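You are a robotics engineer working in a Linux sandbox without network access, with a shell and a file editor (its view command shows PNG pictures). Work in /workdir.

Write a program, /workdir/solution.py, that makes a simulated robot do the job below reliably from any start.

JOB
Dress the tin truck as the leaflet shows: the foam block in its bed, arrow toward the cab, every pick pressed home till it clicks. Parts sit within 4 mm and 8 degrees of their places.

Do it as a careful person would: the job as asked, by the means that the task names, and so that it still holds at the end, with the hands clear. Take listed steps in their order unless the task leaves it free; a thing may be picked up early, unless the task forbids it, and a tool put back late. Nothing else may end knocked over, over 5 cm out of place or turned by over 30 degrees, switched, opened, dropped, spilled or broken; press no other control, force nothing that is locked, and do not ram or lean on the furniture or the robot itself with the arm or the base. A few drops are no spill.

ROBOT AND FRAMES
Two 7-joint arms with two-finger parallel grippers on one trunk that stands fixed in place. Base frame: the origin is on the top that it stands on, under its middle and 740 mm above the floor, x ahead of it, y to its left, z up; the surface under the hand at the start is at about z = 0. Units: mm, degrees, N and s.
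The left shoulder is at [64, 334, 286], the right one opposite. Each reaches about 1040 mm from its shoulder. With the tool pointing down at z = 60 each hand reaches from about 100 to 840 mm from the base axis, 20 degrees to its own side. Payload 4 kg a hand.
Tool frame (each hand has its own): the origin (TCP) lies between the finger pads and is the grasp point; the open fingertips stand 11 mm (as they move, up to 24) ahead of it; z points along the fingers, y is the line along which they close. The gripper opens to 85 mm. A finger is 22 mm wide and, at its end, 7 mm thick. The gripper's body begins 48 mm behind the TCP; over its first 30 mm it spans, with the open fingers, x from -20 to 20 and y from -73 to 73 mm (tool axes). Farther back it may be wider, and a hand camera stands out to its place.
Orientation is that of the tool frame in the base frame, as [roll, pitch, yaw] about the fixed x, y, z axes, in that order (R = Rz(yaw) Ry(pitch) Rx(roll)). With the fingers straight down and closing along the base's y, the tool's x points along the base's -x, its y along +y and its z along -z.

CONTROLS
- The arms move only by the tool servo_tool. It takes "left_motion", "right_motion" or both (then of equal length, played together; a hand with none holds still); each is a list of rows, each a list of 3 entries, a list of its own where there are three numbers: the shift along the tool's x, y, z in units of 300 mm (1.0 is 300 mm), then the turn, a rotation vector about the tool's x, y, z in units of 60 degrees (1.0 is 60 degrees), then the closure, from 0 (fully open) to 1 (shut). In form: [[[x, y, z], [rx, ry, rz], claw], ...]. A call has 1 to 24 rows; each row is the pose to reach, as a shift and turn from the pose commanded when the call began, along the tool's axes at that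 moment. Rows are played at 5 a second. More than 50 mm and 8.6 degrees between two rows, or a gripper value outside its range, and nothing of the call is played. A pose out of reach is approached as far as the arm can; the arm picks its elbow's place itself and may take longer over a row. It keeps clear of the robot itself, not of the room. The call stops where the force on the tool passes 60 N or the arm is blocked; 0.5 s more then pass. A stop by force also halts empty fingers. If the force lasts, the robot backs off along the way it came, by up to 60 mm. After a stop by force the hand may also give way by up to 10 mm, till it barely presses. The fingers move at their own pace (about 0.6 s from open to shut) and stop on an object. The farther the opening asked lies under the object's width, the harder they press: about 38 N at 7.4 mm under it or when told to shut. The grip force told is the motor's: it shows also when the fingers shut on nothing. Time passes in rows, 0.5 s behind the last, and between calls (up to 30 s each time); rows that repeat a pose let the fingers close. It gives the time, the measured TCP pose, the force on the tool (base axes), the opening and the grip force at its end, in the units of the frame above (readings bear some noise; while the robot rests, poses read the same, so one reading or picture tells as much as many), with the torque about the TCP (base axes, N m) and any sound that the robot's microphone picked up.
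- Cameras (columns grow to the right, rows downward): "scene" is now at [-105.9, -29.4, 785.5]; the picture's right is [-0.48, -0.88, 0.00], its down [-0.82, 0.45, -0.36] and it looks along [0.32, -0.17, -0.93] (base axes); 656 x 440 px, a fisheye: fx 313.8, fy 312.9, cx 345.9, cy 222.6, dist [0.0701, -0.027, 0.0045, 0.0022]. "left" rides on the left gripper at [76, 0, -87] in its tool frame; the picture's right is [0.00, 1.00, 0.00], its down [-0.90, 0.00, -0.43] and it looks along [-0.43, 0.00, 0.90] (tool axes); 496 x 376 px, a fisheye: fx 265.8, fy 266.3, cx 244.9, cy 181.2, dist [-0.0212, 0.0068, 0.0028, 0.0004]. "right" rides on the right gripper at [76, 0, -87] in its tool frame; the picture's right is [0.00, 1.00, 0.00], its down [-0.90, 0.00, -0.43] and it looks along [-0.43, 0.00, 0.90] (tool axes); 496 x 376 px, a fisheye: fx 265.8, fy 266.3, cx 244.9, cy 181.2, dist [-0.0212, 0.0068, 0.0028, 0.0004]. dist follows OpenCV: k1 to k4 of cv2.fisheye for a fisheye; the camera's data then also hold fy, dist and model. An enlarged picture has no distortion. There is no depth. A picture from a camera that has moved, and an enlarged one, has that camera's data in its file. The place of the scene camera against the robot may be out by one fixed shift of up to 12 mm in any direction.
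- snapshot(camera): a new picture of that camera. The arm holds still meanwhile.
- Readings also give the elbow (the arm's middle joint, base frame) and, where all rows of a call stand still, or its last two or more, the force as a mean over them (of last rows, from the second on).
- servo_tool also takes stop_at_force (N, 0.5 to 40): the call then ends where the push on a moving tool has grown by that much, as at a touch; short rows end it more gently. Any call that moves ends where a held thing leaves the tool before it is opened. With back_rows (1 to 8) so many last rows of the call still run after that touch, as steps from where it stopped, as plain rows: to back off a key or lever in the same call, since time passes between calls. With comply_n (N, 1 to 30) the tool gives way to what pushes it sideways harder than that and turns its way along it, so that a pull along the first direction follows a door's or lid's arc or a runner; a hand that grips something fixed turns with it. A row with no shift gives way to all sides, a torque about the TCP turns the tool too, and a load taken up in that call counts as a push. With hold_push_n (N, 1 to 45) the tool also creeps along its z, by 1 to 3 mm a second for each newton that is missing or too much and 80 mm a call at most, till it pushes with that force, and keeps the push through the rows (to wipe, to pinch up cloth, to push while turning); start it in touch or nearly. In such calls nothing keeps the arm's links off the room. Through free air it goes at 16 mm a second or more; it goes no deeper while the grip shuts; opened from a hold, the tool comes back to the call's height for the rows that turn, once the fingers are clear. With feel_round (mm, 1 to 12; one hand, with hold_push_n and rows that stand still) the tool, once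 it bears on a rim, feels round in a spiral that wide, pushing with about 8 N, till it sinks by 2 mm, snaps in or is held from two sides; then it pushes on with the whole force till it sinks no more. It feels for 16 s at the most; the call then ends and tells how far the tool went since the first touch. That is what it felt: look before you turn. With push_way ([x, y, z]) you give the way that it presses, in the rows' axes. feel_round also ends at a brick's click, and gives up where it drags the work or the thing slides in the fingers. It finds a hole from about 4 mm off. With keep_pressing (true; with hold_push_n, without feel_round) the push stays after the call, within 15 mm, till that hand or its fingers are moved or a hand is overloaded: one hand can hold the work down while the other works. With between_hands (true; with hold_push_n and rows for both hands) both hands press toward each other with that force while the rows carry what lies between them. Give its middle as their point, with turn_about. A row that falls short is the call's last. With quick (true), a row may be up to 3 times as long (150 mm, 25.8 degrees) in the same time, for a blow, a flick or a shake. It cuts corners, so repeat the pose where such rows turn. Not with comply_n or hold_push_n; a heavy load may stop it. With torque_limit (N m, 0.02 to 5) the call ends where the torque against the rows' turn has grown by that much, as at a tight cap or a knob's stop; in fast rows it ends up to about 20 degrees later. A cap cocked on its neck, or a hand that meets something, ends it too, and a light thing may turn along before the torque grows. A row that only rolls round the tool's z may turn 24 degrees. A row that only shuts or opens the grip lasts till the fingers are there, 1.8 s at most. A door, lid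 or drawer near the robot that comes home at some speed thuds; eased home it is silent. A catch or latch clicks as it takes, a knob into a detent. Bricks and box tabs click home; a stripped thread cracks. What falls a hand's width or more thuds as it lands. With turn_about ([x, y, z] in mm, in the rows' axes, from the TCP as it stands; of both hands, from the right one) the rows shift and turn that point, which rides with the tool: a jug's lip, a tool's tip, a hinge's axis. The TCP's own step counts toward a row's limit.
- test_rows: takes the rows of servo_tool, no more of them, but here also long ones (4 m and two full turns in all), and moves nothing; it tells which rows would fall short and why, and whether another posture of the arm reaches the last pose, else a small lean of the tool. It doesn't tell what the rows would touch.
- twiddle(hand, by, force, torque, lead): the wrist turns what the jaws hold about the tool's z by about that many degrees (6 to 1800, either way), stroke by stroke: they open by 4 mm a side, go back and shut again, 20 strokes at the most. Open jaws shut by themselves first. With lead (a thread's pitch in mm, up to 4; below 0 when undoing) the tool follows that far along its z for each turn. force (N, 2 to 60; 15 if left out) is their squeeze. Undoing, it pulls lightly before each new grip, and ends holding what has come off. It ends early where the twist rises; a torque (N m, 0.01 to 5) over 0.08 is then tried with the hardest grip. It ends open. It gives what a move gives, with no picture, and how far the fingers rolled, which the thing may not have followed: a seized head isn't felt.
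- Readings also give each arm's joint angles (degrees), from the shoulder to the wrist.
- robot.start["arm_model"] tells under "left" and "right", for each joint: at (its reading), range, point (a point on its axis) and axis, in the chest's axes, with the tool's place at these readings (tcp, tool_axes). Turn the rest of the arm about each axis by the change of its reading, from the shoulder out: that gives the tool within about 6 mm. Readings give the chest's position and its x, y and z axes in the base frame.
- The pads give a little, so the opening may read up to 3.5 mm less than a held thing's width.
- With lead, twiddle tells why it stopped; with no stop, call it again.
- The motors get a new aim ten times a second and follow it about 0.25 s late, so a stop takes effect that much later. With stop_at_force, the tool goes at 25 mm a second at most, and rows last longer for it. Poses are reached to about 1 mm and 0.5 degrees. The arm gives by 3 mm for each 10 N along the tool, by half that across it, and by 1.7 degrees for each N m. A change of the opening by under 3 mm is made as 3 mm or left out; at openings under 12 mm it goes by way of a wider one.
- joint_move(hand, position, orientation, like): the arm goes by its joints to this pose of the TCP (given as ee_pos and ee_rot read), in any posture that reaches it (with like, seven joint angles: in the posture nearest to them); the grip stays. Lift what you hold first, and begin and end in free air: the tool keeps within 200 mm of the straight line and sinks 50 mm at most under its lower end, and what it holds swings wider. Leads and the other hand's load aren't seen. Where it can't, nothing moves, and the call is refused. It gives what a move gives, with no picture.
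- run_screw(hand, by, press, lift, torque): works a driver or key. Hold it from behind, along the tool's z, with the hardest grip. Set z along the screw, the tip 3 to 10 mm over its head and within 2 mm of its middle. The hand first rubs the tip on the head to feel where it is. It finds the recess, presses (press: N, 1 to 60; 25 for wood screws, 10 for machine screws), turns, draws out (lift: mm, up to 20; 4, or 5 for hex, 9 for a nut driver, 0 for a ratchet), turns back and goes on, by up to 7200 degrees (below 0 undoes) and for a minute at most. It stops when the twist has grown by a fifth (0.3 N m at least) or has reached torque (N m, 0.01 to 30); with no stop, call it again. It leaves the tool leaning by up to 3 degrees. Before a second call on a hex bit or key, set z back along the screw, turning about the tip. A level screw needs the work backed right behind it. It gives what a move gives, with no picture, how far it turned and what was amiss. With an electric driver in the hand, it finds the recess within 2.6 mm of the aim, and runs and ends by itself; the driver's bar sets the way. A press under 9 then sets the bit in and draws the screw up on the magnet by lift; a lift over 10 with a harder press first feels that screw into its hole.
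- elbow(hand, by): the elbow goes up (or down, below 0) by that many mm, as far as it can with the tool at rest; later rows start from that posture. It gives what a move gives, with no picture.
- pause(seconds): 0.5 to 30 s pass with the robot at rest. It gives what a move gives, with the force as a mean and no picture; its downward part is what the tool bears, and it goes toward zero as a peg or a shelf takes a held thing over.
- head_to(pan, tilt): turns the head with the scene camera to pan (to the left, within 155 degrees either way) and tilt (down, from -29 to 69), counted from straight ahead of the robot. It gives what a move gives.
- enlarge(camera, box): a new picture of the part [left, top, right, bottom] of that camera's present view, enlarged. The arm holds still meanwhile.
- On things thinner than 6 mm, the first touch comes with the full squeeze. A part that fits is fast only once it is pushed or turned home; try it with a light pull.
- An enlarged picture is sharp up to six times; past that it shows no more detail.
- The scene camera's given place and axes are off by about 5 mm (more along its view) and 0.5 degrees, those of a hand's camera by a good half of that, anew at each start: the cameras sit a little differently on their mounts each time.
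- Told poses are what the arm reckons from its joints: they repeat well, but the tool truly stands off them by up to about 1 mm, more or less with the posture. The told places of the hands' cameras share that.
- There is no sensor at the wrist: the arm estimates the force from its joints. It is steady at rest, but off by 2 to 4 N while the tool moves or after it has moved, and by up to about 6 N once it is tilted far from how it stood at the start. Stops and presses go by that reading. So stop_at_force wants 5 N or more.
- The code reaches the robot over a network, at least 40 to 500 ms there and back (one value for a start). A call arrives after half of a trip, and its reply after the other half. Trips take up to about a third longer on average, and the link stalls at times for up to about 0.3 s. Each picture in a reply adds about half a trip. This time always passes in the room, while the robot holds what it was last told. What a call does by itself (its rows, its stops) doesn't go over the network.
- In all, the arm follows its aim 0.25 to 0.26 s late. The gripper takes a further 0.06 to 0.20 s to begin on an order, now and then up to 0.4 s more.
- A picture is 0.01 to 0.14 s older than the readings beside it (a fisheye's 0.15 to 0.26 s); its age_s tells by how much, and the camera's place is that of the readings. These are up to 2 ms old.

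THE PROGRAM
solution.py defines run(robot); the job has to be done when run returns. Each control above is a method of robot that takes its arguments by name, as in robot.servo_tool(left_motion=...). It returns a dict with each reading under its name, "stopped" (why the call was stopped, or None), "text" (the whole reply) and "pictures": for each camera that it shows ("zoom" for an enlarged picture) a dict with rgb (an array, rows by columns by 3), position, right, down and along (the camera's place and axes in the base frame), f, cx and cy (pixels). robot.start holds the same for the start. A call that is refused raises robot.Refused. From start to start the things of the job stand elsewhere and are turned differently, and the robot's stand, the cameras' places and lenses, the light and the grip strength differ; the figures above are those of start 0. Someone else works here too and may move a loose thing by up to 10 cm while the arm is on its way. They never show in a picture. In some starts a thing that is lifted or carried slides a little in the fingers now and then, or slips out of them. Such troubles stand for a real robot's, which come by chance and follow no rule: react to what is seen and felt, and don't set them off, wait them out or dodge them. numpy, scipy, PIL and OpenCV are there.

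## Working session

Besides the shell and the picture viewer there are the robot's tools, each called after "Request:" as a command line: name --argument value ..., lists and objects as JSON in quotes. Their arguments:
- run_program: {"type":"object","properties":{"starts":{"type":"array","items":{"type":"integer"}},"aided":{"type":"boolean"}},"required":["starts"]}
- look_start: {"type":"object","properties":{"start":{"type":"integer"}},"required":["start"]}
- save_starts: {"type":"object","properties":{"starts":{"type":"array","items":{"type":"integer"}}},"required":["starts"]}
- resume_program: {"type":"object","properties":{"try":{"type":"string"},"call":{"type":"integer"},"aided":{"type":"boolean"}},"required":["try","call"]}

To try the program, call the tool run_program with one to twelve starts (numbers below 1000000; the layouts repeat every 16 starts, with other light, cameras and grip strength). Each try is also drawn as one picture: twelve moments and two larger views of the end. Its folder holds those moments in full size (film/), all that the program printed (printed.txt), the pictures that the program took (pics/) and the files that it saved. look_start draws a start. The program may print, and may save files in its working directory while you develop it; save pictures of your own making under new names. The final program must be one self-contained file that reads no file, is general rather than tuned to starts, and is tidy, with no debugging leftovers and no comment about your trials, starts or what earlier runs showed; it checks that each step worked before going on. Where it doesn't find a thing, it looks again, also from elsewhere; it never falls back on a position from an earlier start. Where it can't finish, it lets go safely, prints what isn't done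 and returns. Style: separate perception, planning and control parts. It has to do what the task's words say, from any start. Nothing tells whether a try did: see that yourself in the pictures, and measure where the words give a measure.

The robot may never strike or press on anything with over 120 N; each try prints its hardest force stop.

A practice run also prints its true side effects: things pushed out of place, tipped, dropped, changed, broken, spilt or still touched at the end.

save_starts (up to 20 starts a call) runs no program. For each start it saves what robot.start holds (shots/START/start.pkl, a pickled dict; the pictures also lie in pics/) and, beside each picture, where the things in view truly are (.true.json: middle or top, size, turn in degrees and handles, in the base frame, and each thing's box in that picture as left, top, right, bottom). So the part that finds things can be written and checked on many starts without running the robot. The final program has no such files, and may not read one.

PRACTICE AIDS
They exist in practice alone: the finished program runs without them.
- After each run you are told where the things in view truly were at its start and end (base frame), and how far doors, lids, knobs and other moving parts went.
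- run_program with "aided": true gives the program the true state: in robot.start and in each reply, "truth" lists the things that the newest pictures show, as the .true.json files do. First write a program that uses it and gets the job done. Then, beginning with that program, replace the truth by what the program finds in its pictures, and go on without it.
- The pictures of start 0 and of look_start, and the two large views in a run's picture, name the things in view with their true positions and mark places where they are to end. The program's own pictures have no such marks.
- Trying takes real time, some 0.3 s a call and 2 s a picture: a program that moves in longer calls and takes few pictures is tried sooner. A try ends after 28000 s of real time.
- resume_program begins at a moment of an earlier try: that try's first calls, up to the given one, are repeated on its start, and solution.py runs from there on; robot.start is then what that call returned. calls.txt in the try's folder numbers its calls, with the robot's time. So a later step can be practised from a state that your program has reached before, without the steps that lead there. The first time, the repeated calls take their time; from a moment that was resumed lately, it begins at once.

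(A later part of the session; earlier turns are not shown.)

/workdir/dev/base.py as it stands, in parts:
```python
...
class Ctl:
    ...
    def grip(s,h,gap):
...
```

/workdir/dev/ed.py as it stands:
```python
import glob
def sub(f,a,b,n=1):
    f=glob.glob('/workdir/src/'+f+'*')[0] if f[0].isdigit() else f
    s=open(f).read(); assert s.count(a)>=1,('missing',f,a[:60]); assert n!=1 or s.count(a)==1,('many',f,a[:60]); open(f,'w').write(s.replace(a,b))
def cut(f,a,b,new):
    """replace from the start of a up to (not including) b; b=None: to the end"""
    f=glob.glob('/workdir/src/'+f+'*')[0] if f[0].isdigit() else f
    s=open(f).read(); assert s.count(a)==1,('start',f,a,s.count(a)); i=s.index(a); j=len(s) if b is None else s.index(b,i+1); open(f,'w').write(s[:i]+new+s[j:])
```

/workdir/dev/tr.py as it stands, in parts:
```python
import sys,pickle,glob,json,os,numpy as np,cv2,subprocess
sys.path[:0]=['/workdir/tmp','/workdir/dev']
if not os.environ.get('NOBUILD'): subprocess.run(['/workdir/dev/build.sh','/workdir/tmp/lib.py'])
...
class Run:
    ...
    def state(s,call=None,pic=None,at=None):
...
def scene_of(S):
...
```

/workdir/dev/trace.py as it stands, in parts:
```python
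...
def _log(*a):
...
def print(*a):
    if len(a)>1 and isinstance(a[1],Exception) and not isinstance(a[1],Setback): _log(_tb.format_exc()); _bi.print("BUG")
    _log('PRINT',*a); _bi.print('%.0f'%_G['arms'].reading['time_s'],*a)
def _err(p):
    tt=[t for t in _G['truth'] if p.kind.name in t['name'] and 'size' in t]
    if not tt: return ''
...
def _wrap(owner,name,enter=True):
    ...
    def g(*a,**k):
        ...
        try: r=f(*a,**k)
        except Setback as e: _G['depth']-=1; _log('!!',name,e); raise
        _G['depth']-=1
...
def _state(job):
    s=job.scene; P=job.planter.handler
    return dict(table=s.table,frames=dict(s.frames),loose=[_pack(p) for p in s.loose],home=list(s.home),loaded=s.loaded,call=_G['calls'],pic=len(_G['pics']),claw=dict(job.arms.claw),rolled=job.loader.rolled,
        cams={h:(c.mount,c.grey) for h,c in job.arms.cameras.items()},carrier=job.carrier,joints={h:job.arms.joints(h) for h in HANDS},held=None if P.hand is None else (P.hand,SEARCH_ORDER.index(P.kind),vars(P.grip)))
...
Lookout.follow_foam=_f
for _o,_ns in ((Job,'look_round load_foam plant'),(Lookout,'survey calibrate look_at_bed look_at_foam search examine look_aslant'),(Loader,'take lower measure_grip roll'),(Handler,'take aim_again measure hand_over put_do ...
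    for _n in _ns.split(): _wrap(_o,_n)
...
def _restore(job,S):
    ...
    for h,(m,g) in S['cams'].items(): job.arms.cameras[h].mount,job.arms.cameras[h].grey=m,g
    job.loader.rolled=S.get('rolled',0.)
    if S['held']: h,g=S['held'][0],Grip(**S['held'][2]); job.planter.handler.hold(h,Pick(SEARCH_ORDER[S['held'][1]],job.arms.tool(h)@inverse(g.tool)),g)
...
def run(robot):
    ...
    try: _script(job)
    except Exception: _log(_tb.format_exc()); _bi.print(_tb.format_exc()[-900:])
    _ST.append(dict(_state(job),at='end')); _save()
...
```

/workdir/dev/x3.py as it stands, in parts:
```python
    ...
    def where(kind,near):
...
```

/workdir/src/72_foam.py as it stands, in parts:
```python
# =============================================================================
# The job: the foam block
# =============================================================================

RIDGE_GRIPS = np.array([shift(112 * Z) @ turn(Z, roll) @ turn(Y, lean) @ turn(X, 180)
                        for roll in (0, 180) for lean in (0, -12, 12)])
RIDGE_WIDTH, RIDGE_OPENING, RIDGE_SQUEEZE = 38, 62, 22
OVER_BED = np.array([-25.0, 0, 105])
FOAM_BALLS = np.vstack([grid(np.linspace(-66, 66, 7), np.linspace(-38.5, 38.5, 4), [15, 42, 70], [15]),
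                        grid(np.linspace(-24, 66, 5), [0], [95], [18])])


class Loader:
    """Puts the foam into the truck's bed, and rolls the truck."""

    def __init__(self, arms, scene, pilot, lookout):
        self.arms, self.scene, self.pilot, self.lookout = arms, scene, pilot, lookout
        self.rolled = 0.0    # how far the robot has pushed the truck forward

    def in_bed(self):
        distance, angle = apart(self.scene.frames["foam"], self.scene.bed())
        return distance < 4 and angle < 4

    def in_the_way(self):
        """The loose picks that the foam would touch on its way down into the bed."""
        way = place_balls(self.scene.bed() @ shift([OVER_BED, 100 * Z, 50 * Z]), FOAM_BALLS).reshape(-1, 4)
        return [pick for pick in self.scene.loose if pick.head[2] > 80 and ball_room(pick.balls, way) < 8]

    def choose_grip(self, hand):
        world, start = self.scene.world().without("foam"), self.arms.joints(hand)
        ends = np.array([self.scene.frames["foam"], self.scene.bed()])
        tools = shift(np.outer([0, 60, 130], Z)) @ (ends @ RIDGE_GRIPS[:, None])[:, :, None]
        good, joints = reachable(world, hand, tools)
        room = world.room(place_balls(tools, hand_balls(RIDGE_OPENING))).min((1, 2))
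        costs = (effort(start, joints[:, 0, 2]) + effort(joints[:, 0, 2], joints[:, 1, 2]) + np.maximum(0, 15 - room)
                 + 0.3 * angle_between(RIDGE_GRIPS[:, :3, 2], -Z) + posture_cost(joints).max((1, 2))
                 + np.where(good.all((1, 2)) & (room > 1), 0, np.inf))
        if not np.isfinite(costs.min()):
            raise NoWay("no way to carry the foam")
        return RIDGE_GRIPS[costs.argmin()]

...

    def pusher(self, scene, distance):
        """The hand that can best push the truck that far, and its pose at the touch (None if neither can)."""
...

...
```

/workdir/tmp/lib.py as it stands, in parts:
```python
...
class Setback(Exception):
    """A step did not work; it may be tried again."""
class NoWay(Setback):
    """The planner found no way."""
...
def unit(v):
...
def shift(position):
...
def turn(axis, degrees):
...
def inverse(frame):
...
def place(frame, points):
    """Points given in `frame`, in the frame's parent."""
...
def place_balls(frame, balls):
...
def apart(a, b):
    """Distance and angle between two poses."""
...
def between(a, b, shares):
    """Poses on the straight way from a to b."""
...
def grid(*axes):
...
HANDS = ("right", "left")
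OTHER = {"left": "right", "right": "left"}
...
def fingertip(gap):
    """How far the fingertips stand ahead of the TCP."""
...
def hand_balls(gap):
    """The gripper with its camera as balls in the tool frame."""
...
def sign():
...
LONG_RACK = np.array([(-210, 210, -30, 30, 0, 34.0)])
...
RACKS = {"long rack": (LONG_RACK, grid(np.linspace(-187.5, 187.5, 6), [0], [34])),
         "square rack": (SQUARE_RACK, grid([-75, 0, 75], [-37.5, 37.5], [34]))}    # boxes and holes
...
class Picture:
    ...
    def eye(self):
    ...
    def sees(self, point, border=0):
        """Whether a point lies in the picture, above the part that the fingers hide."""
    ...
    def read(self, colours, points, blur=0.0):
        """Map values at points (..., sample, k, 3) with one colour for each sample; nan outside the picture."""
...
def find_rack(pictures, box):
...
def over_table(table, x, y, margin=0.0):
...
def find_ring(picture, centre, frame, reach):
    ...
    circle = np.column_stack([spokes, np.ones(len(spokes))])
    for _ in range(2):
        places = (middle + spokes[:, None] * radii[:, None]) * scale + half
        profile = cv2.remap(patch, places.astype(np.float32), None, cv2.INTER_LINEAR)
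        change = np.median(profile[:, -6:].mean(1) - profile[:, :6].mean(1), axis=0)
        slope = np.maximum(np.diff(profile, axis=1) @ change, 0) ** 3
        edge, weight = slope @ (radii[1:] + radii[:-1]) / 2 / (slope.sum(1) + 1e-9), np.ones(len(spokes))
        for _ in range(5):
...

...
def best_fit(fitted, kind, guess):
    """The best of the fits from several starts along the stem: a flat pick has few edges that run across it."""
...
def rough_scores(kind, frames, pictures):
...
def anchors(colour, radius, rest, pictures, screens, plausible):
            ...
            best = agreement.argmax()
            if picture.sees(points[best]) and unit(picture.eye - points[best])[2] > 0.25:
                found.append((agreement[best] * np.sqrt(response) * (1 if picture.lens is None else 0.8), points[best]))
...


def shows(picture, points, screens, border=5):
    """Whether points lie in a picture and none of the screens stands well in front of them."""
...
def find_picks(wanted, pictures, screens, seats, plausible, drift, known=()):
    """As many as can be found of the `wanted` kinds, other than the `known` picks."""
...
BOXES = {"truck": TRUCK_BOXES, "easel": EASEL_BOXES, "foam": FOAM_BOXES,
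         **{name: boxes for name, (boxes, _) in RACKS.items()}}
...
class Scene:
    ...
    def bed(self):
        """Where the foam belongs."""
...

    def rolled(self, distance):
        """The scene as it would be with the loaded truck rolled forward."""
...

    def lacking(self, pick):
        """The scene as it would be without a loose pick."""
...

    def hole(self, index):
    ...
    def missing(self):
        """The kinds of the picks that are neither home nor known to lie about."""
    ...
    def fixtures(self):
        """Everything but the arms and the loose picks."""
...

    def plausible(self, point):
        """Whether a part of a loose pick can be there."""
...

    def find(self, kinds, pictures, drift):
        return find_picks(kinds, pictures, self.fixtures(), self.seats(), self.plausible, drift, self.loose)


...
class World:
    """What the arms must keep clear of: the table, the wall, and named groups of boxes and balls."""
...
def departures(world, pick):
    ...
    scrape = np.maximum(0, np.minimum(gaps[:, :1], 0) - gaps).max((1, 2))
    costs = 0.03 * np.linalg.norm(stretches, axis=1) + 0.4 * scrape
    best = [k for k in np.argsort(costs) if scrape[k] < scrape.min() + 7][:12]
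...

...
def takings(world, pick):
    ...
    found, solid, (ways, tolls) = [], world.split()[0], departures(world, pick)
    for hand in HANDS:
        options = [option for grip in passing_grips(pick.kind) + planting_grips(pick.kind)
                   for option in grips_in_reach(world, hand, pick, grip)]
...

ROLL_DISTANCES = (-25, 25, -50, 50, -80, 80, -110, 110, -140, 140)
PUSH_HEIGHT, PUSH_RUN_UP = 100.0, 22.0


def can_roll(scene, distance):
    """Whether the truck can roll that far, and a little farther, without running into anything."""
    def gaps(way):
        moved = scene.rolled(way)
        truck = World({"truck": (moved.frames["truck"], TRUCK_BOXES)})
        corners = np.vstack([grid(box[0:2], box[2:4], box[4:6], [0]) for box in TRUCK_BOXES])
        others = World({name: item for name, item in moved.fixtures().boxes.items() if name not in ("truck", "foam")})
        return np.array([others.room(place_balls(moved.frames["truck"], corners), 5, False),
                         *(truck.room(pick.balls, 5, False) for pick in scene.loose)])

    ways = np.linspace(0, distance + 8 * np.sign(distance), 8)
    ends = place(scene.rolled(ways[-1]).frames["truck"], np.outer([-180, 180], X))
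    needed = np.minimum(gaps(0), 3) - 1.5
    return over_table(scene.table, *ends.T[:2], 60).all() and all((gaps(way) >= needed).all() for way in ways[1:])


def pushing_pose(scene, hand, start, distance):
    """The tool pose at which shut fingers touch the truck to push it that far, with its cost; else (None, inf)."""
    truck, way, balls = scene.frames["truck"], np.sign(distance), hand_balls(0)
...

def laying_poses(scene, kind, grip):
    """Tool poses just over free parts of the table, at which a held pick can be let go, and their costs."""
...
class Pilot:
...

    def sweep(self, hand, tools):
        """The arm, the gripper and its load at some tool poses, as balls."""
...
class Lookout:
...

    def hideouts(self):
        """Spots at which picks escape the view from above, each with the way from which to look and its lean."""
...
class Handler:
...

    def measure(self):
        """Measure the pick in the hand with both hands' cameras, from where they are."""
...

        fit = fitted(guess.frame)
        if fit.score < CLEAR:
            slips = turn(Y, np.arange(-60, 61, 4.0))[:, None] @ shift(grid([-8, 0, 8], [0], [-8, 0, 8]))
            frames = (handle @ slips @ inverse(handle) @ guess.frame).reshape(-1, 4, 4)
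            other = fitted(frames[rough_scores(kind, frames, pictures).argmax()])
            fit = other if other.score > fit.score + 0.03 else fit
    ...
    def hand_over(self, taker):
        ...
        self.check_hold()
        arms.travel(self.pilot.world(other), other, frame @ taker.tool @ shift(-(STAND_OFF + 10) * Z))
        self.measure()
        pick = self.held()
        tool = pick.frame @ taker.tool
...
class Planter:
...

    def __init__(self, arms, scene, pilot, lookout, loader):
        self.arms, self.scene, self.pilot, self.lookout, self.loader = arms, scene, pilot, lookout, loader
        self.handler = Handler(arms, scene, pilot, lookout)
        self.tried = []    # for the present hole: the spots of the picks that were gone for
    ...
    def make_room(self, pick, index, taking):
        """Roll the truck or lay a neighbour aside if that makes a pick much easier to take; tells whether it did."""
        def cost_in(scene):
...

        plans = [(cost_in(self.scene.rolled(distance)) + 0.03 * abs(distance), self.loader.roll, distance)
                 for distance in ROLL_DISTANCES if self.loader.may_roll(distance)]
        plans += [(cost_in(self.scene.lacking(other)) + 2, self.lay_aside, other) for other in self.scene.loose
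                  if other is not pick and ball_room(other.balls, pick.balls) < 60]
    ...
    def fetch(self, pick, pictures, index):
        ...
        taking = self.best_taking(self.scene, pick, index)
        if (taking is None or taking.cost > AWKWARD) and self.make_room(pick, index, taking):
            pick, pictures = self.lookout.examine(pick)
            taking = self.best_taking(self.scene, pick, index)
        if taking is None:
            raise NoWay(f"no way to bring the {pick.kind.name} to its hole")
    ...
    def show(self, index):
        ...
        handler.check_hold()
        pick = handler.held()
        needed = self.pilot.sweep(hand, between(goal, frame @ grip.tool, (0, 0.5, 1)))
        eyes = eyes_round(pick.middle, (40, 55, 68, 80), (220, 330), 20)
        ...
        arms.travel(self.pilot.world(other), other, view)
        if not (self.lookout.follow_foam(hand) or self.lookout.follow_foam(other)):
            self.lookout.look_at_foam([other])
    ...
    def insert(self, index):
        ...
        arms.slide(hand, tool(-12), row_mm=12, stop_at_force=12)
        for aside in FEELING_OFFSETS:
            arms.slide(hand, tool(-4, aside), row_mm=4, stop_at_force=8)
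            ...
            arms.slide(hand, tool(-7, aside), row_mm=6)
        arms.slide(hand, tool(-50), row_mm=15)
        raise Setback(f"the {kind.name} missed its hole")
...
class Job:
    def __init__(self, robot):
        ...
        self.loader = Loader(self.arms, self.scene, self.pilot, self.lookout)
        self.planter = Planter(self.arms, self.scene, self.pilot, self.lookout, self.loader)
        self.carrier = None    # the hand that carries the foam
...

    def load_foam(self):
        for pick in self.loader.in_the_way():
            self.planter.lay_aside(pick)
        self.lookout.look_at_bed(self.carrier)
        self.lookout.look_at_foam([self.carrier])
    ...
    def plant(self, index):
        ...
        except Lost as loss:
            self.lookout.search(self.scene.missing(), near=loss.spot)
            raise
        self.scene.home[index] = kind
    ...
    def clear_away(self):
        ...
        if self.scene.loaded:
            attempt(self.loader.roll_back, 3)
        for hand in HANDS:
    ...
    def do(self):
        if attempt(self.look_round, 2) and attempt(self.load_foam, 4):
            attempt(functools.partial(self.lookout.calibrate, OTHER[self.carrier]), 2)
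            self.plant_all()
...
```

```bash
cd /workdir && cat > tmp/e.py <<'E'
import sys,re; sys.path.insert(0,'/workdir/dev')
from ed import *
# scene
cut('46','    def rolled(self, distance):','    def lacking(','''    def pushed(self, name, step):
        """The scene as it would be with a rack or the loaded truck pushed by a step."""
        names = (name, "foam") if name == "truck" else (name,)
        return replace(self, frames={**self.frames, **{name: shift(step) @ self.frames[name] for name in names}})

    def rolled(self, distance):
        return self.pushed("truck", distance * self.frames["truck"][:3, 0])

''')
cut('46','    def plausible(self, point):',None if False else '    def find(','''    def screens(self):
        """The fixtures, with a margin round the thin picks that are home: what shows there is no loose pick."""
        return self.fixtures().plus(**{f"home {index}": place_balls(self.hole(index), kind.balls + (0, 0, 0, 10))
                                       for index, kind in self.home.items() if kind.flat})

    def plausible(self, point):
        """Whether a part of a loose pick can be there."""
        return (over_table(self.table, *point[:2], -45)
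                and self.screens().without(*RACKS).room(np.array([[*point, 0]]), table=False) > -3)

''')
sub('46','find_picks(kinds, pictures, self.fixtures(),','find_picks(kinds, pictures, self.screens(),')
sub('44','''            if picture.sees(points[best]) and unit''','''            if shows(picture, points[best, None], screens, 0)[0] and unit''')
# room planning
cut('56','ROLL_DISTANCES =','def pushing_pose','''ROLL_DISTANCES = (-25, 25, -50, 50, -80, 80, -110, 110, -140, 140)
PUSH_HEIGHT, PUSH_RUN_UP = 100.0, 22.0
SHOVE, SHOVE_GAP = 36.0, 50.0    # how far the long rack may be pushed aside, and the gap of the fingers that do it


def can_push(scene, name, step):
    """Whether a thing can be pushed by a step, and a little farther, without running into anything."""
    boxes = BOXES[name]
    corners = np.vstack([grid(box[0:2], box[2:4], box[4:6], [0]) for box in boxes])
    others = World({other: item for other, item in scene.fixtures().boxes.items() if other not in (name, "foam")})

    def gaps(frame):
        return np.array([others.room(place_balls(frame, corners), 5, False),
                         *(World({name: (frame, boxes)}).room(pick.balls, 5, False) for pick in scene.loose)])

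    frames = shift(np.linspace(0 * step, step + 8 * unit(step), 8)) @ scene.frames[name]
    feet = place(frames[-1], corners[corners[:, 2] == 0, :3])
    needed = np.minimum(gaps(frames[0]), 3) - 1.5
    return over_table(scene.table, *feet.T[:2], 30).all() and all((gaps(frame) >= needed).all() for frame in frames[1:])


''')
sub('56','def laying_poses(','''def shoving_pose(scene, hand, start, step):
    """The tool pose beside the long rack from which the fingers can push it by a step, with its cost; else (None, inf)."""
    rack, world, balls = scene.frames["long rack"], scene.world(), hand_balls(SHOVE_GAP)
    side = np.sign(step @ rack[:3, 1])
    spots = grid([-50, -25, 0, 25, 50], -side * (LONG_RACK[0, 3] + np.arange(14, 34, 3)), [24])
    leans = np.array([0, 8, 16, 24, 32])
    tools = (rack @ shift(spots)[:, None, None] @ turn(X, -side * leans)[:, None] @ turn(Z, [90, 270]) @ turn(X, 180)
             @ shift(-fingertip(SHOVE_GAP) * Z))
    room = world.room(place_balls(backed(tools, [0, 20, 40, STAND_OFF]), balls), 8).min(-1)
    good = reachable(world, hand, shift(step) @ tools)[0] & (room > 2)
    costs = 0.03 * np.abs(spots[:, :1, None]) + 0.05 * leans[:, None] - 0.6 * room + np.where(good, 0, np.inf)
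    return best_pose(world, hand, start, tools, costs, balls, 2)


def laying_poses(''')
sub('54','costs = 0.03 * np.linalg.norm(stretches, axis=1) + 0.4 * scrape','costs = 0.03 * np.linalg.norm(stretches, axis=1) + scrape')
s=open('/workdir/src/72_foam.py').read()
k=s.index('    def pusher(self')
s=s[:k].rstrip()+'\n'
s=s.replace('''"""Puts the foam into the truck's bed, and rolls the truck."""''','''"""Puts the foam into the truck's bed."""''').replace('''        self.rolled = 0.0    # how far the robot has pushed the truck forward\n''','')
open('/workdir/src/72_foam.py','w').write(s)
open('/workdir/src/73_shifting.py','w').write('''# =============================================================================
# The job: making room for the hands
# =============================================================================

class Shifter:
    """Rolls the truck off a pick and back again, and pushes the long rack a little away from one."""

    def __init__(self, arms, scene, pilot, lookout):
        self.arms, self.scene, self.pilot, self.lookout = arms, scene, pilot, lookout
        self.rolled = 0.0      # how far the robot has pushed the truck forward
        self.shoved = False    # whether it has pushed the rack

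    def best_hand(self, planner, scene, way):
        """The hand for which a planner finds the best pose, and that pose (None if there is none)."""
        choices = {hand: planner(scene, hand, self.arms.joints(hand), way) for hand in HANDS}
        hand = min(HANDS, key=lambda hand: choices[hand][1])
        return hand, choices[hand][0]

    def may_roll(self, distance):
        """Whether the truck can be pushed that far, and back to its place afterwards."""
        scene, back = self.scene, -self.rolled - distance
        return (can_push(scene, "truck", distance * scene.frames["truck"][:3, 0])
                and self.best_hand(pushing_pose, scene, distance)[1] is not None
                and (abs(back) < 30 or self.best_hand(pushing_pose, scene.rolled(distance), back)[1] is not None))

    def roll(self, distance):
        """Push the truck forward or back with the fingertips, and see where it stops."""
        arms, before = self.arms, self.scene.frames["truck"]
        hand, touch = self.best_hand(pushing_pose, self.scene, distance)
        if touch is None:
            raise NoWay("no way to push the truck")
        start, end = (shift(way * before[:3, 0]) @ touch for way in (-np.sign(distance) * PUSH_RUN_UP, distance))
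        arms.set_gap(hand, 0)
        self.pilot.go(hand, start, [end])
        arms.slide(hand, end, row_mm=3, stop_at_force=10)
        pushed = (arms.tool(hand) - touch)[:3, 3] @ before[:3, 0]
        arms.slide(hand, shift(-np.sign(distance) * PUSH_RUN_UP * before[:3, 0]) @ arms.tool(hand))
        self.scene.frames = self.scene.rolled(pushed).frames
        try:
            self.lookout.look_at_foam()
        finally:
            self.rolled += place(inverse(before), self.scene.frames["truck"][:3, 3])[0]

    def roll_back(self):
        if abs(self.rolled) > 12:
            self.roll(-self.rolled)
        if abs(self.rolled) > 30:
            raise Setback("the truck is not back in its place")

    def shoves(self, pick):
        """The steps by which the long rack may be pushed away from a pick."""
        rack = self.scene.frames.get("long rack")
        if self.shoved or rack is None:
            return []
        step = -SHOVE * np.sign(place(inverse(rack), pick.middle)[1]) * rack[:3, 1]
        return [step] if can_push(self.scene, "long rack", step) else []

    def shove(self, step):
        """Push the long rack aside with the sides of the fingers, and see where it stops."""
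        arms, (hand, start) = self.arms, self.best_hand(shoving_pose, self.scene, step)
        if start is None:
            raise NoWay("no way to push the rack")
        rack = World({"rack": (self.scene.frames["long rack"], LONG_RACK)})
        touch = shift(unit(step) * rack.room(place_balls(start, hand_balls(SHOVE_GAP)), table=False)) @ start
        arms.set_gap(hand, SHOVE_GAP)
        self.pilot.go(hand, start @ shift(-STAND_OFF * Z), [start])
        if arms.slide(hand, start, row_mm=3, stop_at_force=7):
            arms.slide(hand, start @ shift(-STAND_OFF * Z))
            raise Setback("the fingers did not get down beside the rack")
        arms.slide(hand, shift(step) @ touch, row_mm=3, stop_at_force=15)
        self.shoved = True
        self.scene.frames = self.scene.pushed("long rack", (arms.tool(hand) - touch)[:3, 3] * (1, 1, 0)).frames
        clear = shift(-6 * unit(step)) @ arms.tool(hand)
        arms.slide(hand, clear, clear @ shift(-STAND_OFF * Z), row_mm=12)
        self.lookout.look_at_rack("long rack")
''')
sub('70','''    def hideouts(self):''','''    def look_at_rack(self, name):
        rack = self.scene.frames[name]
        pictures = sum((self.overview(spot) for spot in place(rack, np.outer([-110, 110], X))), [])
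        found = find_rack(pictures, BOXES[name][0])
        if found is not None and apart(found, rack)[0] < 40:
            self.scene.frames[name] = found

    def hideouts(self):''')
# planter
sub('76','''lookout, loader):
        self.arms, self.scene, self.pilot, self.lookout, self.loader = arms, scene, pilot, lookout, loader
''','''lookout, shifter):
        self.arms, self.scene, self.pilot, self.lookout, self.shifter = arms, scene, pilot, lookout, shifter
''')
sub('76','''"""Roll the truck or lay a neighbour aside if that makes a pick much easier to take; tells whether it did."""''','''"""Move something out of the way if that makes a pick much easier to take; tells whether it did."""''')
sub('76','''self.loader.roll, distance)
                 for distance in ROLL_DISTANCES if self.loader.may_roll(distance)]
''','''self.shifter.roll, distance)
                 for distance in ROLL_DISTANCES if self.shifter.may_roll(distance)]
        plans += [(cost_in(self.scene.pushed("long rack", step)) + 1, self.shifter.shove, step)
                  for step in self.shifter.shoves(pick)]
''')
sub('76','''        if (taking is None or taking.cost > AWKWARD) and self.make_room(pick, index, taking):
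            pick, pictures = self.lookout.examine(pick)
            taking = self.best_taking(self.scene, pick, index)
''','''        for _ in range(2):
            if taking is not None and taking.cost < AWKWARD or not self.make_room(pick, index, taking):
                break
            pick, pictures = self.lookout.examine(pick)
            taking = self.best_taking(self.scene, pick, index)
''')
cut('76','''        pick = handler.held()
        needed =''','''        if not (self.lookout.follow_foam''','''        handler.watch(self.pilot.sweep(hand, between(goal, frame @ grip.tool, (0, 0.5, 1))))
''')
cut('76','''        for aside in FEELING_OFFSETS:''','''        arms.slide(hand, tool(-50), row_mm=15)''','''        clear = -5
        for aside in FEELING_OFFSETS:
            arms.slide(hand, tool(clear, aside), row_mm=4, stop_at_force=8)
            self.handler.check_hold()
            if not arms.slide(hand, tool(9, aside), row_mm=0.8, stop_at_force=5):
                arms.slide(hand, tool(min(kind.foot - way.short, kind.foot - 7), aside), row_mm=2, stop_at_force=8)
                self.handler.check_hold()
                return replace(way, frame=way.frame @ shift((*aside, 0)))
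            clear = min(clear, tool(0)[2, 3] - arms.tool(hand)[2, 3] - 5)
            arms.slide(hand, tool(clear - 1, aside), row_mm=6)
''')
sub('74','''    def measure(self):''','''    def watch(self, needed):
        """Bring the other hand's camera to a good view of the held pick, clear of the `needed` space."""
        other, pick, world = OTHER[self.hand], self.held(), self.scene.world()
        eyes = eyes_round(pick.middle, (25, 40, 55, 68, 80), (220, 330), 20)
        stems = place(pick.frame, np.outer([-pick.kind.foot, -pick.kind.foot / 2, 0], Z))
        costs = (pick_view_costs(world.plus(holder=self.arms.body(self.hand, False)), pick, eyes, [self.arms.eye(self.hand)])
                 + backdrop_costs(world, self.scene.table, pick.kind, eyes, stems))
        tools, costs = looking_poses(pick.middle, eyes), costs[:, None]
        for _ in range(3):
            view, _ = self.pilot.choose(other, tools, costs, world.plus(holder=needed), margin=40, spot=pick.middle)
            if view is None:
                break
            self.pilot.used.append((other, view))
            with contextlib.suppress(NoWay):
                return self.arms.travel(self.pilot.world(other), other, view)
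            costs = np.where(apart(tools, view)[1] < 45, np.inf, costs)
        raise NoWay("no place from which to see the pick in the hand")

    def measure(self):''')
sub('74','''        fit = fitted(guess.frame)
''','''        fit = best_fit(fitted, kind, guess.frame)
''')
sub('74','''            other = fitted(frames[rough_scores(kind, frames, pictures).argmax()])''','''            other = best_fit(fitted, kind, frames[rough_scores(kind, frames, pictures).argmax()])''')
sub('74','''        arms.travel(self.pilot.world(other), other, frame @ taker.tool @ shift(-(STAND_OFF + 10) * Z))
        self.measure()
''','''        waiting = taker.tool @ shift(-(STAND_OFF + 10) * Z)
        if self.kind.flat:    # the waiting hand would see it edge on
            self.watch(arms.body(hand))
            self.measure()
        arms.travel(self.pilot.world(other), other, self.held().frame @ waiting)
        if not self.kind.flat:
            self.measure()
        self.check_hold()
''')
# job
sub('80','''        self.planter = Planter(self.arms, self.scene, self.pilot, self.lookout, self.loader)''','''        self.shifter = Shifter(self.arms, self.scene, self.pilot, self.lookout)
        self.planter = Planter(self.arms, self.scene, self.pilot, self.lookout, self.shifter)''')
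sub('80','self.loader.roll_back','self.shifter.roll_back')
sub('80','''    def load_foam(self):
''','''    def load_foam(self):
        if self.planter.handler.hand is not None:
            self.planter.handler.put_down()
''')
sub('80','''            self.lookout.search(self.scene.missing(), near=loss.spot)
''','''            attempt(self.lookout.look_at_foam, 1)
            self.lookout.search(self.scene.missing(), near=loss.spot)
''')
sub('80','''        for hand in HANDS:
            attempt(functools.partial(self.pilot.park, hand), 2)''','''        attempt(self.pilot.park_both, 2)''')
sub('80','OTHER[self.carrier]), 2)','OTHER[self.carrier]), 4)')
sub('62','''    def sweep(self''','''    def park_both(self):
        with contextlib.suppress(NoWay):
            self.park("right")
        self.park("left")
        self.park("right")

    def sweep(self''')
s=open('/workdir/dev/trace.py').read()
s=s.replace("job.loader.rolled","job.shifter.rolled").replace("(Loader,'take lower measure_grip roll')","(Loader,'take lower measure_grip'),(Shifter,'roll shove')").replace("rolled=job.shifter.rolled,","rolled=job.shifter.rolled,shoved=job.shifter.shoved,").replace("S.get('rolled',0.)","S.get('rolled',0.); job.shifter.shoved=S.get('shoved',False)")
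s=s.replace("        except Setback as e: _G['depth']-=1; _log('!!',name,e); raise","        except Exception as e: _G['depth']-=1; _log('!!',name,e); raise")
s=s.replace("look_at_foam search","look_at_foam look_at_rack search")
s=s.replace("""_bi.print('%.0f'%_G['arms'].reading['time_s'],*a)""","""_bi.print('%.0f'%_G['arms'].reading['time_s'],*a)
    _G['n']=_G.get('n',0)+(a[0]=='setback:')
    if _G['n']>_G.get('limit',11): raise RuntimeError('dev: too many setbacks')""")
s=s.replace("_bi.print(_tb.format_exc()[-900:])","_bi.print(_tb.format_exc()[-(40 if 'dev: too' in _tb.format_exc() else 500):])")
open('/workdir/dev/trace.py','w').write(s)
E
python tmp/e.py && cat dev/build.sh && cat > tmp/rk.py <<'E'
import sys,time; sys.path.insert(0,"/workdir/dev")
from tr import *
for n,call in ((46,464),(46,522),(42,446),(42,536)):
    R=Run(n); S=R.state(call=call,at='fetch'); sc=scene_of(S); pk=sc.loose[-1]; rack=sc.frames['long rack']
    step = -SHOVE * np.sign(place(inverse(rack), pk.middle)[1]) * rack[:3, 1]; print(n,sc.table,step,can_push(sc,'long rack',step),[d for d in ROLL_DISTANCES if can_push(sc,'truck',d*sc.frames['truck'][:3,0])])
    for h in HANDS:
        T,c=shoving_pose(sc,h,S['joints'][h],step); print(h,c,None if T is None else (place(T,fingertip(50)*Z),T[:3,2]*100,T[:3,0]*100,sc.world().room(place_balls(T,hand_balls(50)))))
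    for s2 in (sc,sc.pushed('long rack',step)):
        o=takings(s2.lacking(pk).world(),pk); print([(t.hand[0],round(place(t.grip.tool,t.grip.middle)[2]),t.grip.opening,round(t.grip.bite,1),round(t.cost,1),t.departure[0].round()) for t in o[:3:2]])
    # laying
    g=o[0].grip; tools,costs=laying_poses(sc.lacking(pk),pk.kind,g); T,c=best_pose(sc.lacking(pk).world(),'left',S['joints']['left'],shift(30*Z)@tools,costs,np.vstack([hand_balls(5),place_balls(inverse(g.tool),pk.kind.balls)]),20); print('lay',c,T[:3,3],(T@inverse(g.tool))[:3,2])
E
export OMP_NUM_THREADS=1; python tmp/rk.py | sed 's/np.float64//g; s/array//g'
```

```text
#!/bin/bash
# usage: build.sh out [extra files]
cd /workdir; out=$1; shift
python3 - "$out" src/*.py "$@" <<'P'
import sys
open(sys.argv[1],'w').write("\n\n\n".join(open(f).read().strip("\n") for f in sys.argv[2:])+"\n")
P
46 [ -87.5  637.5 -902.5  402.5] [36.   0.2 -0. ] True [25, 50, 80, 110, 140]
right -0.8274949365394044 (([ 456.2, -122.8,   24. ]), ([-27.6,  -0.2, -96.1]), ([ 96.1,   0.7, -27.6]), np.float32(8.177504))
left -1.9051535621380797 (([ 456.2, -122.8,   24. ]), ([-27.6,  -0.2, -96.1]), ([ 96.1,   0.7, -27.6]), np.float32(8.177504))
[]
[('r', -14, 22, (7.1), (3.3), ([20.,  2.,  2.])), ('l', -14, 22, (7.1), (3.3), ([20.,  2.,  2.]))]
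lay 2.8319983347265953 [499.8 279.   55.7] [ 0.9 -0.5  0. ]
46 [ -87.5  637.5 -902.5  402.5] [36.   0.2 -0. ] True [-25, 25, -50, 50, 80, 110]
right -1.778817315455624 (([456. , -97.8,  24. ]), ([-27.6,  -0.2, -96.1]), ([ 96.1,   0.7, -27.6]), np.float32(7.8896127))
left -1.3427656085988717 (([456. , -97.8,  24. ]), ([-27.6,  -0.2, -96.1]), ([ 96.1,   0.7, -27.6]), np.float32(7.8896127))
[]
[('r', 26, 22, (2.9), (6.8), ([19., -6.,  2.])), ('r', 26, 22, (2.9), (6.8), ([19., -6.,  2.]))]
lay 2.6600373453894743 [558.9 265.4  70.2] [-0.5 -0.9 -0.2]
42 [ -87.5  632.5 -902.5  397.5] [36.   0.1 -0. ] True [-25, 25, 50, 80, 110]
right -1.395770114503498 (([453. , -99.9,  24. ]), ([-40.7,  -0.1, -91.4]), ([ 91.4,   0.3, -40.7]), np.float32(7.822333))
left -2.8957905928431145 (([453. , -99.9,  24. ]), ([-40.7,  -0.1, -91.4]), ([ 91.4,   0.3, -40.7]), np.float32(7.822333))
[('r', -14, 10, (10.0), (22.4), ([0., 0., 0.])), ('l', -14, 10, (10.0), (22.4), ([0., 0., 0.]))]
[('r', -14, 14, (9.3), (6.2), ([32., 24.,  2.])), ('l', -20, 14, (7.7), (6.3), ([32., 24.,  2.]))]
lay 3.8009758558108877 [470.5 250.   93.3] [ 0.9  0.  -0.3]
42 [ -87.5  632.5 -902.5  397.5] [36.   0.1 -0. ] True [-25, 25, 50, 80, 110]
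right -1.065252892813504 (([453. , -99.9,  24. ]), ([-40.7,  -0.1, -91.4]), ([ 91.4,   0.3, -40.7]), np.float32(7.9506288))
left -2.3594349893071445 (([453. , -99.9,  24. ]), ([-40.7,  -0.1, -91.4]), ([ 91.4,   0.3, -40.7]), np.float32(7.9506288))
[('r', 26, 10, (2.9), (26.1), ([  5., -19.,   2.])), ('r', 26, 10, (2.9), (26.1), ([  5., -19.,   2.]))]
[('r', -20, 14, (8.1), (5.8), ([32., 24.,  2.])), ('l', -20, 14, (8.1), (5.8), ([32., 24.,  2.]))]
lay 3.752229966726197 [470.1 278.8  78.2] [ 0.9 -0.5 -0.2]
```

```bash
cd /workdir && dev/build.sh solution.py dev/trace.py && wc -l solution.py src/* && cat dev/trace.py && ls
```

```text
  2982 solution.py
    32 src/00_head.py
    94 src/10_geometry.py
    91 src/20_robot.py
   157 src/30_things.py
   161 src/40_picture.py
   250 src/42_large.py
   272 src/44_picks.py
    93 src/46_scene.py
   173 src/50_world.py
   111 src/52_views.py
   281 src/54_grips.py
    69 src/56_room.py
   133 src/60_control.py
    68 src/62_moves.py
   202 src/70_looking.py
   111 src/72_foam.py
    75 src/73_shifting.py
   164 src/74_handling.py
   212 src/76_planting.py
    89 src/80_job.py
  5820 total
# ---- development tracer (not part of the final program)
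import pickle as _pk, time as _tm, os as _os, resource as _rs, traceback as _tb, builtins as _bi
_L=open('log.txt','w',buffering=1); _G=dict(depth=0,pics=[],calls=0,truth=[],arms=None,job=None)
np.set_printoptions(precision=1,suppress=True,linewidth=200)
def _log(*a):
    A=_G['arms']; _bi.print('%6.1f #%d p%d'%(A.reading['time_s'] if A else 0,_G['calls'],len(_G['pics'])-1),' '*_G['depth']+' '.join(map(str,a)),file=_L)
def print(*a):
    if len(a)>1 and isinstance(a[1],Exception) and not isinstance(a[1],Setback): _log(_tb.format_exc()); _bi.print("BUG")
    _log('PRINT',*a); _bi.print('%.0f'%_G['arms'].reading['time_s'],*a)
    _G['n']=_G.get('n',0)+(a[0]=='setback:')
    if _G['n']>_G.get('limit',11): raise RuntimeError('dev: too many setbacks')
def _err(p):
    tt=[t for t in _G['truth'] if p.kind.name in t['name'] and 'size' in t]
    if not tt: return ''
    L={CREAM:77,PINK:82}.get(p.kind,p.kind.top+p.kind.foot); mid=place(p.frame,(L/2-p.kind.foot)*Z)
    t=min(tt,key=lambda t:np.linalg.norm(t['centre']-mid))
    return ' err%s dt%.0f(t%d)'%(mid-t['centre'],angle_between(p.frame[:3,2],Z)-t['tilt'],t['tilt'])+(' dyaw%.0f'%((yaw_of(p.frame)-t['yaw']+90)%180-90) if p.kind.flat else '')
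def _fmt(v):
    if isinstance(v,Pick): return '<%s %s ax%s s%.2f sp%.1f%s>'%(v.kind.name,v.middle.round(),(v.frame[:3,2]*100).round().astype(int),v.score,v.spread,_err(v))
    if isinstance(v,Grip): return '<%s z%.0f lean%.0f bite%.1f op%d>'%(v.part,place(v.tool,(fingertip(v.width)-v.bite)*Z)[2],angle_between(-v.tool[:3,2],Z)*(1 if v.tool[2,0]<0 else -1),v.bite,v.opening)
    if isinstance(v,Taking): return '<%s %s c%.1f dep%s>'%(v.hand,_fmt(v.grip),v.cost,None if v.departure is None else v.departure[0].round())
    if isinstance(v,Insertion): return '<ins yaw%.0f short%d c%.1f>'%(yaw_of(v.frame),v.short,v.cost)
    if isinstance(v,Kind): return v.name
    if isinstance(v,np.ndarray) and v.shape==(4,4): return '[%s z%s x%s]'%(v[:3,3],(v[:3,2]*100).round().astype(int),(v[:3,0]*100).round().astype(int))
    if isinstance(v,(list,tuple)): return '('+','.join(filter(None,map(_fmt,v[:13])))+')'
    if isinstance(v,(str,int,bool,np.bool_)) or v is None: return str(v)
    if isinstance(v,float): return '%.2f'%v
    if isinstance(v,np.ndarray) and v.size<5: return str(v)
    return ''
def _wrap(owner,name,enter=True):
    f=getattr(owner,name) if owner else globals()[name]
    def g(*a,**k):
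        if enter: _log(name,*filter(None,map(_fmt,a)))
        _G['depth']+=1; t=_tm.process_time()
        try: r=f(*a,**k)
        except Exception as e: _G['depth']-=1; _log('!!',name,e); raise
        _G['depth']-=1
        if r is not None: _log('=',name,_fmt(r),'cpu%.0f'%(_tm.process_time()-t) if _tm.process_time()-t>3 else '')
        return r
    setattr(owner,name,g) if owner else globals().__setitem__(name,g)
_call=Arms.call; _MV=[]
def _c(self,control,**k):
    _G['arms']=self; h='left' if 'left_motion' in k or k.get('hand')=='left' else 'right'; j0,t0,T0=self.joints(h),self.reading['time_s'],self.tool(h)
    try: r=_call(self,control,**k)
    except Setback as e: _log('  refused',h[0],j0.round(),np.round(k.get('like',0)),self.joints(OTHER[h]).round(),str(e)[22:200]); raise
    _G['calls']+=1
    if control=='servo_tool' and not r['stopped']:
        rows=k[h+'_motion']; d,a=apart(self.tool(h),T0@nudge(np.append(np.multiply(rows[-1][0],300),np.multiply(rows[-1][1],60))))
        if d>14 or a>3: _log('  short',h[0],'%.0f %.0f'%(d,a),self.joints(h).round(),self.joints(OTHER[h]).round(),' '.join(l for l in r['text'].split('\n') if not l.startswith(('left_','right_','time','chest','head')))[:300])
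    if control in('servo_tool','elbow','joint_move'): _MV.append((control,h,j0,T0,k.get(h+'_motion'),self.joints(h),r['time_s']-t0,r['stopped'],_G['calls'],self.joints(OTHER[h])))
    for t in r.get('truth',[]):
        if 'size' in t: _G['truth']=[u for u in _G['truth'] if not(u['name']==t['name'] and (u['call']<_G['calls'] and (np.linalg.norm(np.subtract(u['centre'],t['centre']))<60 or _G['calls']-u['call']>0)))]+[dict(t,call=_G['calls'])]
    h='left' if 'left_motion' in k or k.get('hand')=='left' else 'right'
    if control=='joint_move' and (r['stopped'] or r.get('heard') or np.abs(self.joints(h)-k['like']).max()>6): _log(control,h,self.joints(h).round(),np.round(k['like']),r['stopped'],r.get('heard'))
    if control=='servo_tool' and (r['stopped'] or r.get('heard') or 'stop_at_force' in k or len(k[h+'_motion'])==2 and not np.any(np.abs(k[h+'_motion'][0][0])>1e-6)):
        _log('  .',h[0],np.array(r[h+'_ee_pos']),'F',np.array(r[h+'_wrist_force']),'gap',r[h+'_finger_gap'],r[h+'_grasp_force'],(r['stopped'] or '').replace('the force on the tool changed by as much as was asked','FORCE').split(';')[0][:110]+(str(self.joints(h).round()) if 'blocked' in str(r['stopped']) else ''),r.get('heard') or '')
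    return r
Arms.call=_c
_pic=Arms.picture
def _p(self,hand,box=None):
    p=_pic(self,hand,box); p.index=len(_G['pics'])
    _G['pics'].append(dict(hand=hand,told=p.told,focal=p.focal,middle=p.middle,lens=p.lens,balls=p.robot_balls.astype('f4'),mount=p.camera.mount,grey=p.camera.grey,call=_G['calls'],truth=list(_G['truth']),tools={h:self.tool(h) for h in HANDS}))
    return p
Arms.picture=_p
def _pack(p): return (SEARCH_ORDER.index(p.kind),p.frame,p.score,p.spread)
def _state(job):
    s=job.scene; P=job.planter.handler
    return dict(table=s.table,frames=dict(s.frames),loose=[_pack(p) for p in s.loose],home=list(s.home),loaded=s.loaded,call=_G['calls'],pic=len(_G['pics']),claw=dict(job.arms.claw),rolled=job.shifter.rolled,shoved=job.shifter.shoved,
        cams={h:(c.mount,c.grey) for h,c in job.arms.cameras.items()},carrier=job.carrier,joints={h:job.arms.joints(h) for h in HANDS},held=None if P.hand is None else (P.hand,SEARCH_ORDER.index(P.kind),vars(P.grip)))
_ST=[]
def _save(): _pk.dump(dict(pics=_G['pics'],states=_ST,moves=_MV),open('t.pkl','wb'))
def _mark(owner,name):
    f=getattr(owner,name)
    def g(*a,**k):
        _ST.append(dict(_state(_G['job']),at=name)); _save(); return f(*a,**k)
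    setattr(owner,name,g)
def _truthline(*names):
    _log('truth',[(t['name'][:9],t['centre'],t['yaw'],t['tilt']) for t in _G['truth'] if any(n in t['name'] for n in names)])
_ff=Lookout.follow_foam
def _f(self,hand):
    a=self.scene.frames['foam']; r=_ff(self,hand); b=self.scene.frames['foam']; _log('follow_foam',r,b[:3,3]-a[:3,3],'%.1f'%(yaw_of(b)-yaw_of(a)),b[:3,3]); _truthline('foam','tin truck'); return r
Lookout.follow_foam=_f
for _o,_ns in ((Job,'look_round load_foam plant'),(Lookout,'survey calibrate look_at_bed look_at_foam look_at_rack search examine look_aslant'),(Loader,'take lower measure_grip'),(Shifter,'roll shove'),(Handler,'take aim_again measure hand_over put_down'),(Planter,'make_room lay_aside show insert push_home press_round'),(Pilot,'park')):
    for _n in _ns.split(): _wrap(_o,_n)
for _o,_n in ((Planter,'best_taking'),(Scene,'find'),(None,'calibrate'),(None,'fit_truck'),(Loader,'foam_in_view')): _wrap(_o,_n,False)
for _o,_n in ((Job,'plant'),(Job,'load_foam'),(Handler,'measure'),(Handler,'aim_again'),(Lookout,'examine'),(Planter,'insert'),(Planter,'fetch'),(Planter,'regrip'),(Job,'clear_away')): _mark(_o,_n)
_fp=fit_pick
def fit_pick(kind,guess,pictures,screens,drift,handle=None,*a,**k):
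    r=_fp(kind,guess,pictures,screens,drift,handle,*a,**k)
    if handle is not None: st=inverse(handle)@r.frame@inverse(_G['job'].planter.handler.held().frame)@handle; _log('inhand',_fmt(r),st[:3,3],Rotation.from_matrix(st[:3,:3]).as_rotvec(degrees=True))
    return r
def _restore(job,S):
    s=job.scene; s.table,s.frames,s.loaded=S['table'],S['frames'],S['loaded']; s.loose=[Pick(SEARCH_ORDER[k],*r) for k,*r in S['loose']]; s.home={i:LEAFLET[i][0] for i in S['home']}
    job.carrier=S['carrier']; job.arms.claw=dict(S['claw'])
    for h,(m,g) in S['cams'].items(): job.arms.cameras[h].mount,job.arms.cameras[h].grey=m,g
    job.shifter.rolled=S.get('rolled',0.); job.shifter.shoved=S.get('shoved',False)
    if S['held']: h,g=S['held'][0],Grip(**S['held'][2]); job.planter.handler.hold(h,Pick(SEARCH_ORDER[S['held'][1]],job.arms.tool(h)@inverse(g.tool)),g)
def _script(job): job.do()
def run(robot):
    job=_G['job']=Job(robot); _G['arms']=job.arms
    try: _script(job)
    except Exception: _log(_tb.format_exc()); _bi.print(_tb.format_exc()[-(40 if 'dev: too' in _tb.format_exc() else 500):])
    _ST.append(dict(_state(job),at='end')); _save()
    _bi.print('home',len(job.scene.home),'t %.0f cpu %.0f mem %d pics %d'%(job.arms.reading['time_s'],_tm.process_time(),_rs.getrusage(0).ru_maxrss/1e3,len(_G['pics'])))
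__pycache__
dev
log.txt
pics
runs
shots
solution.py
src
start0
tmp
```

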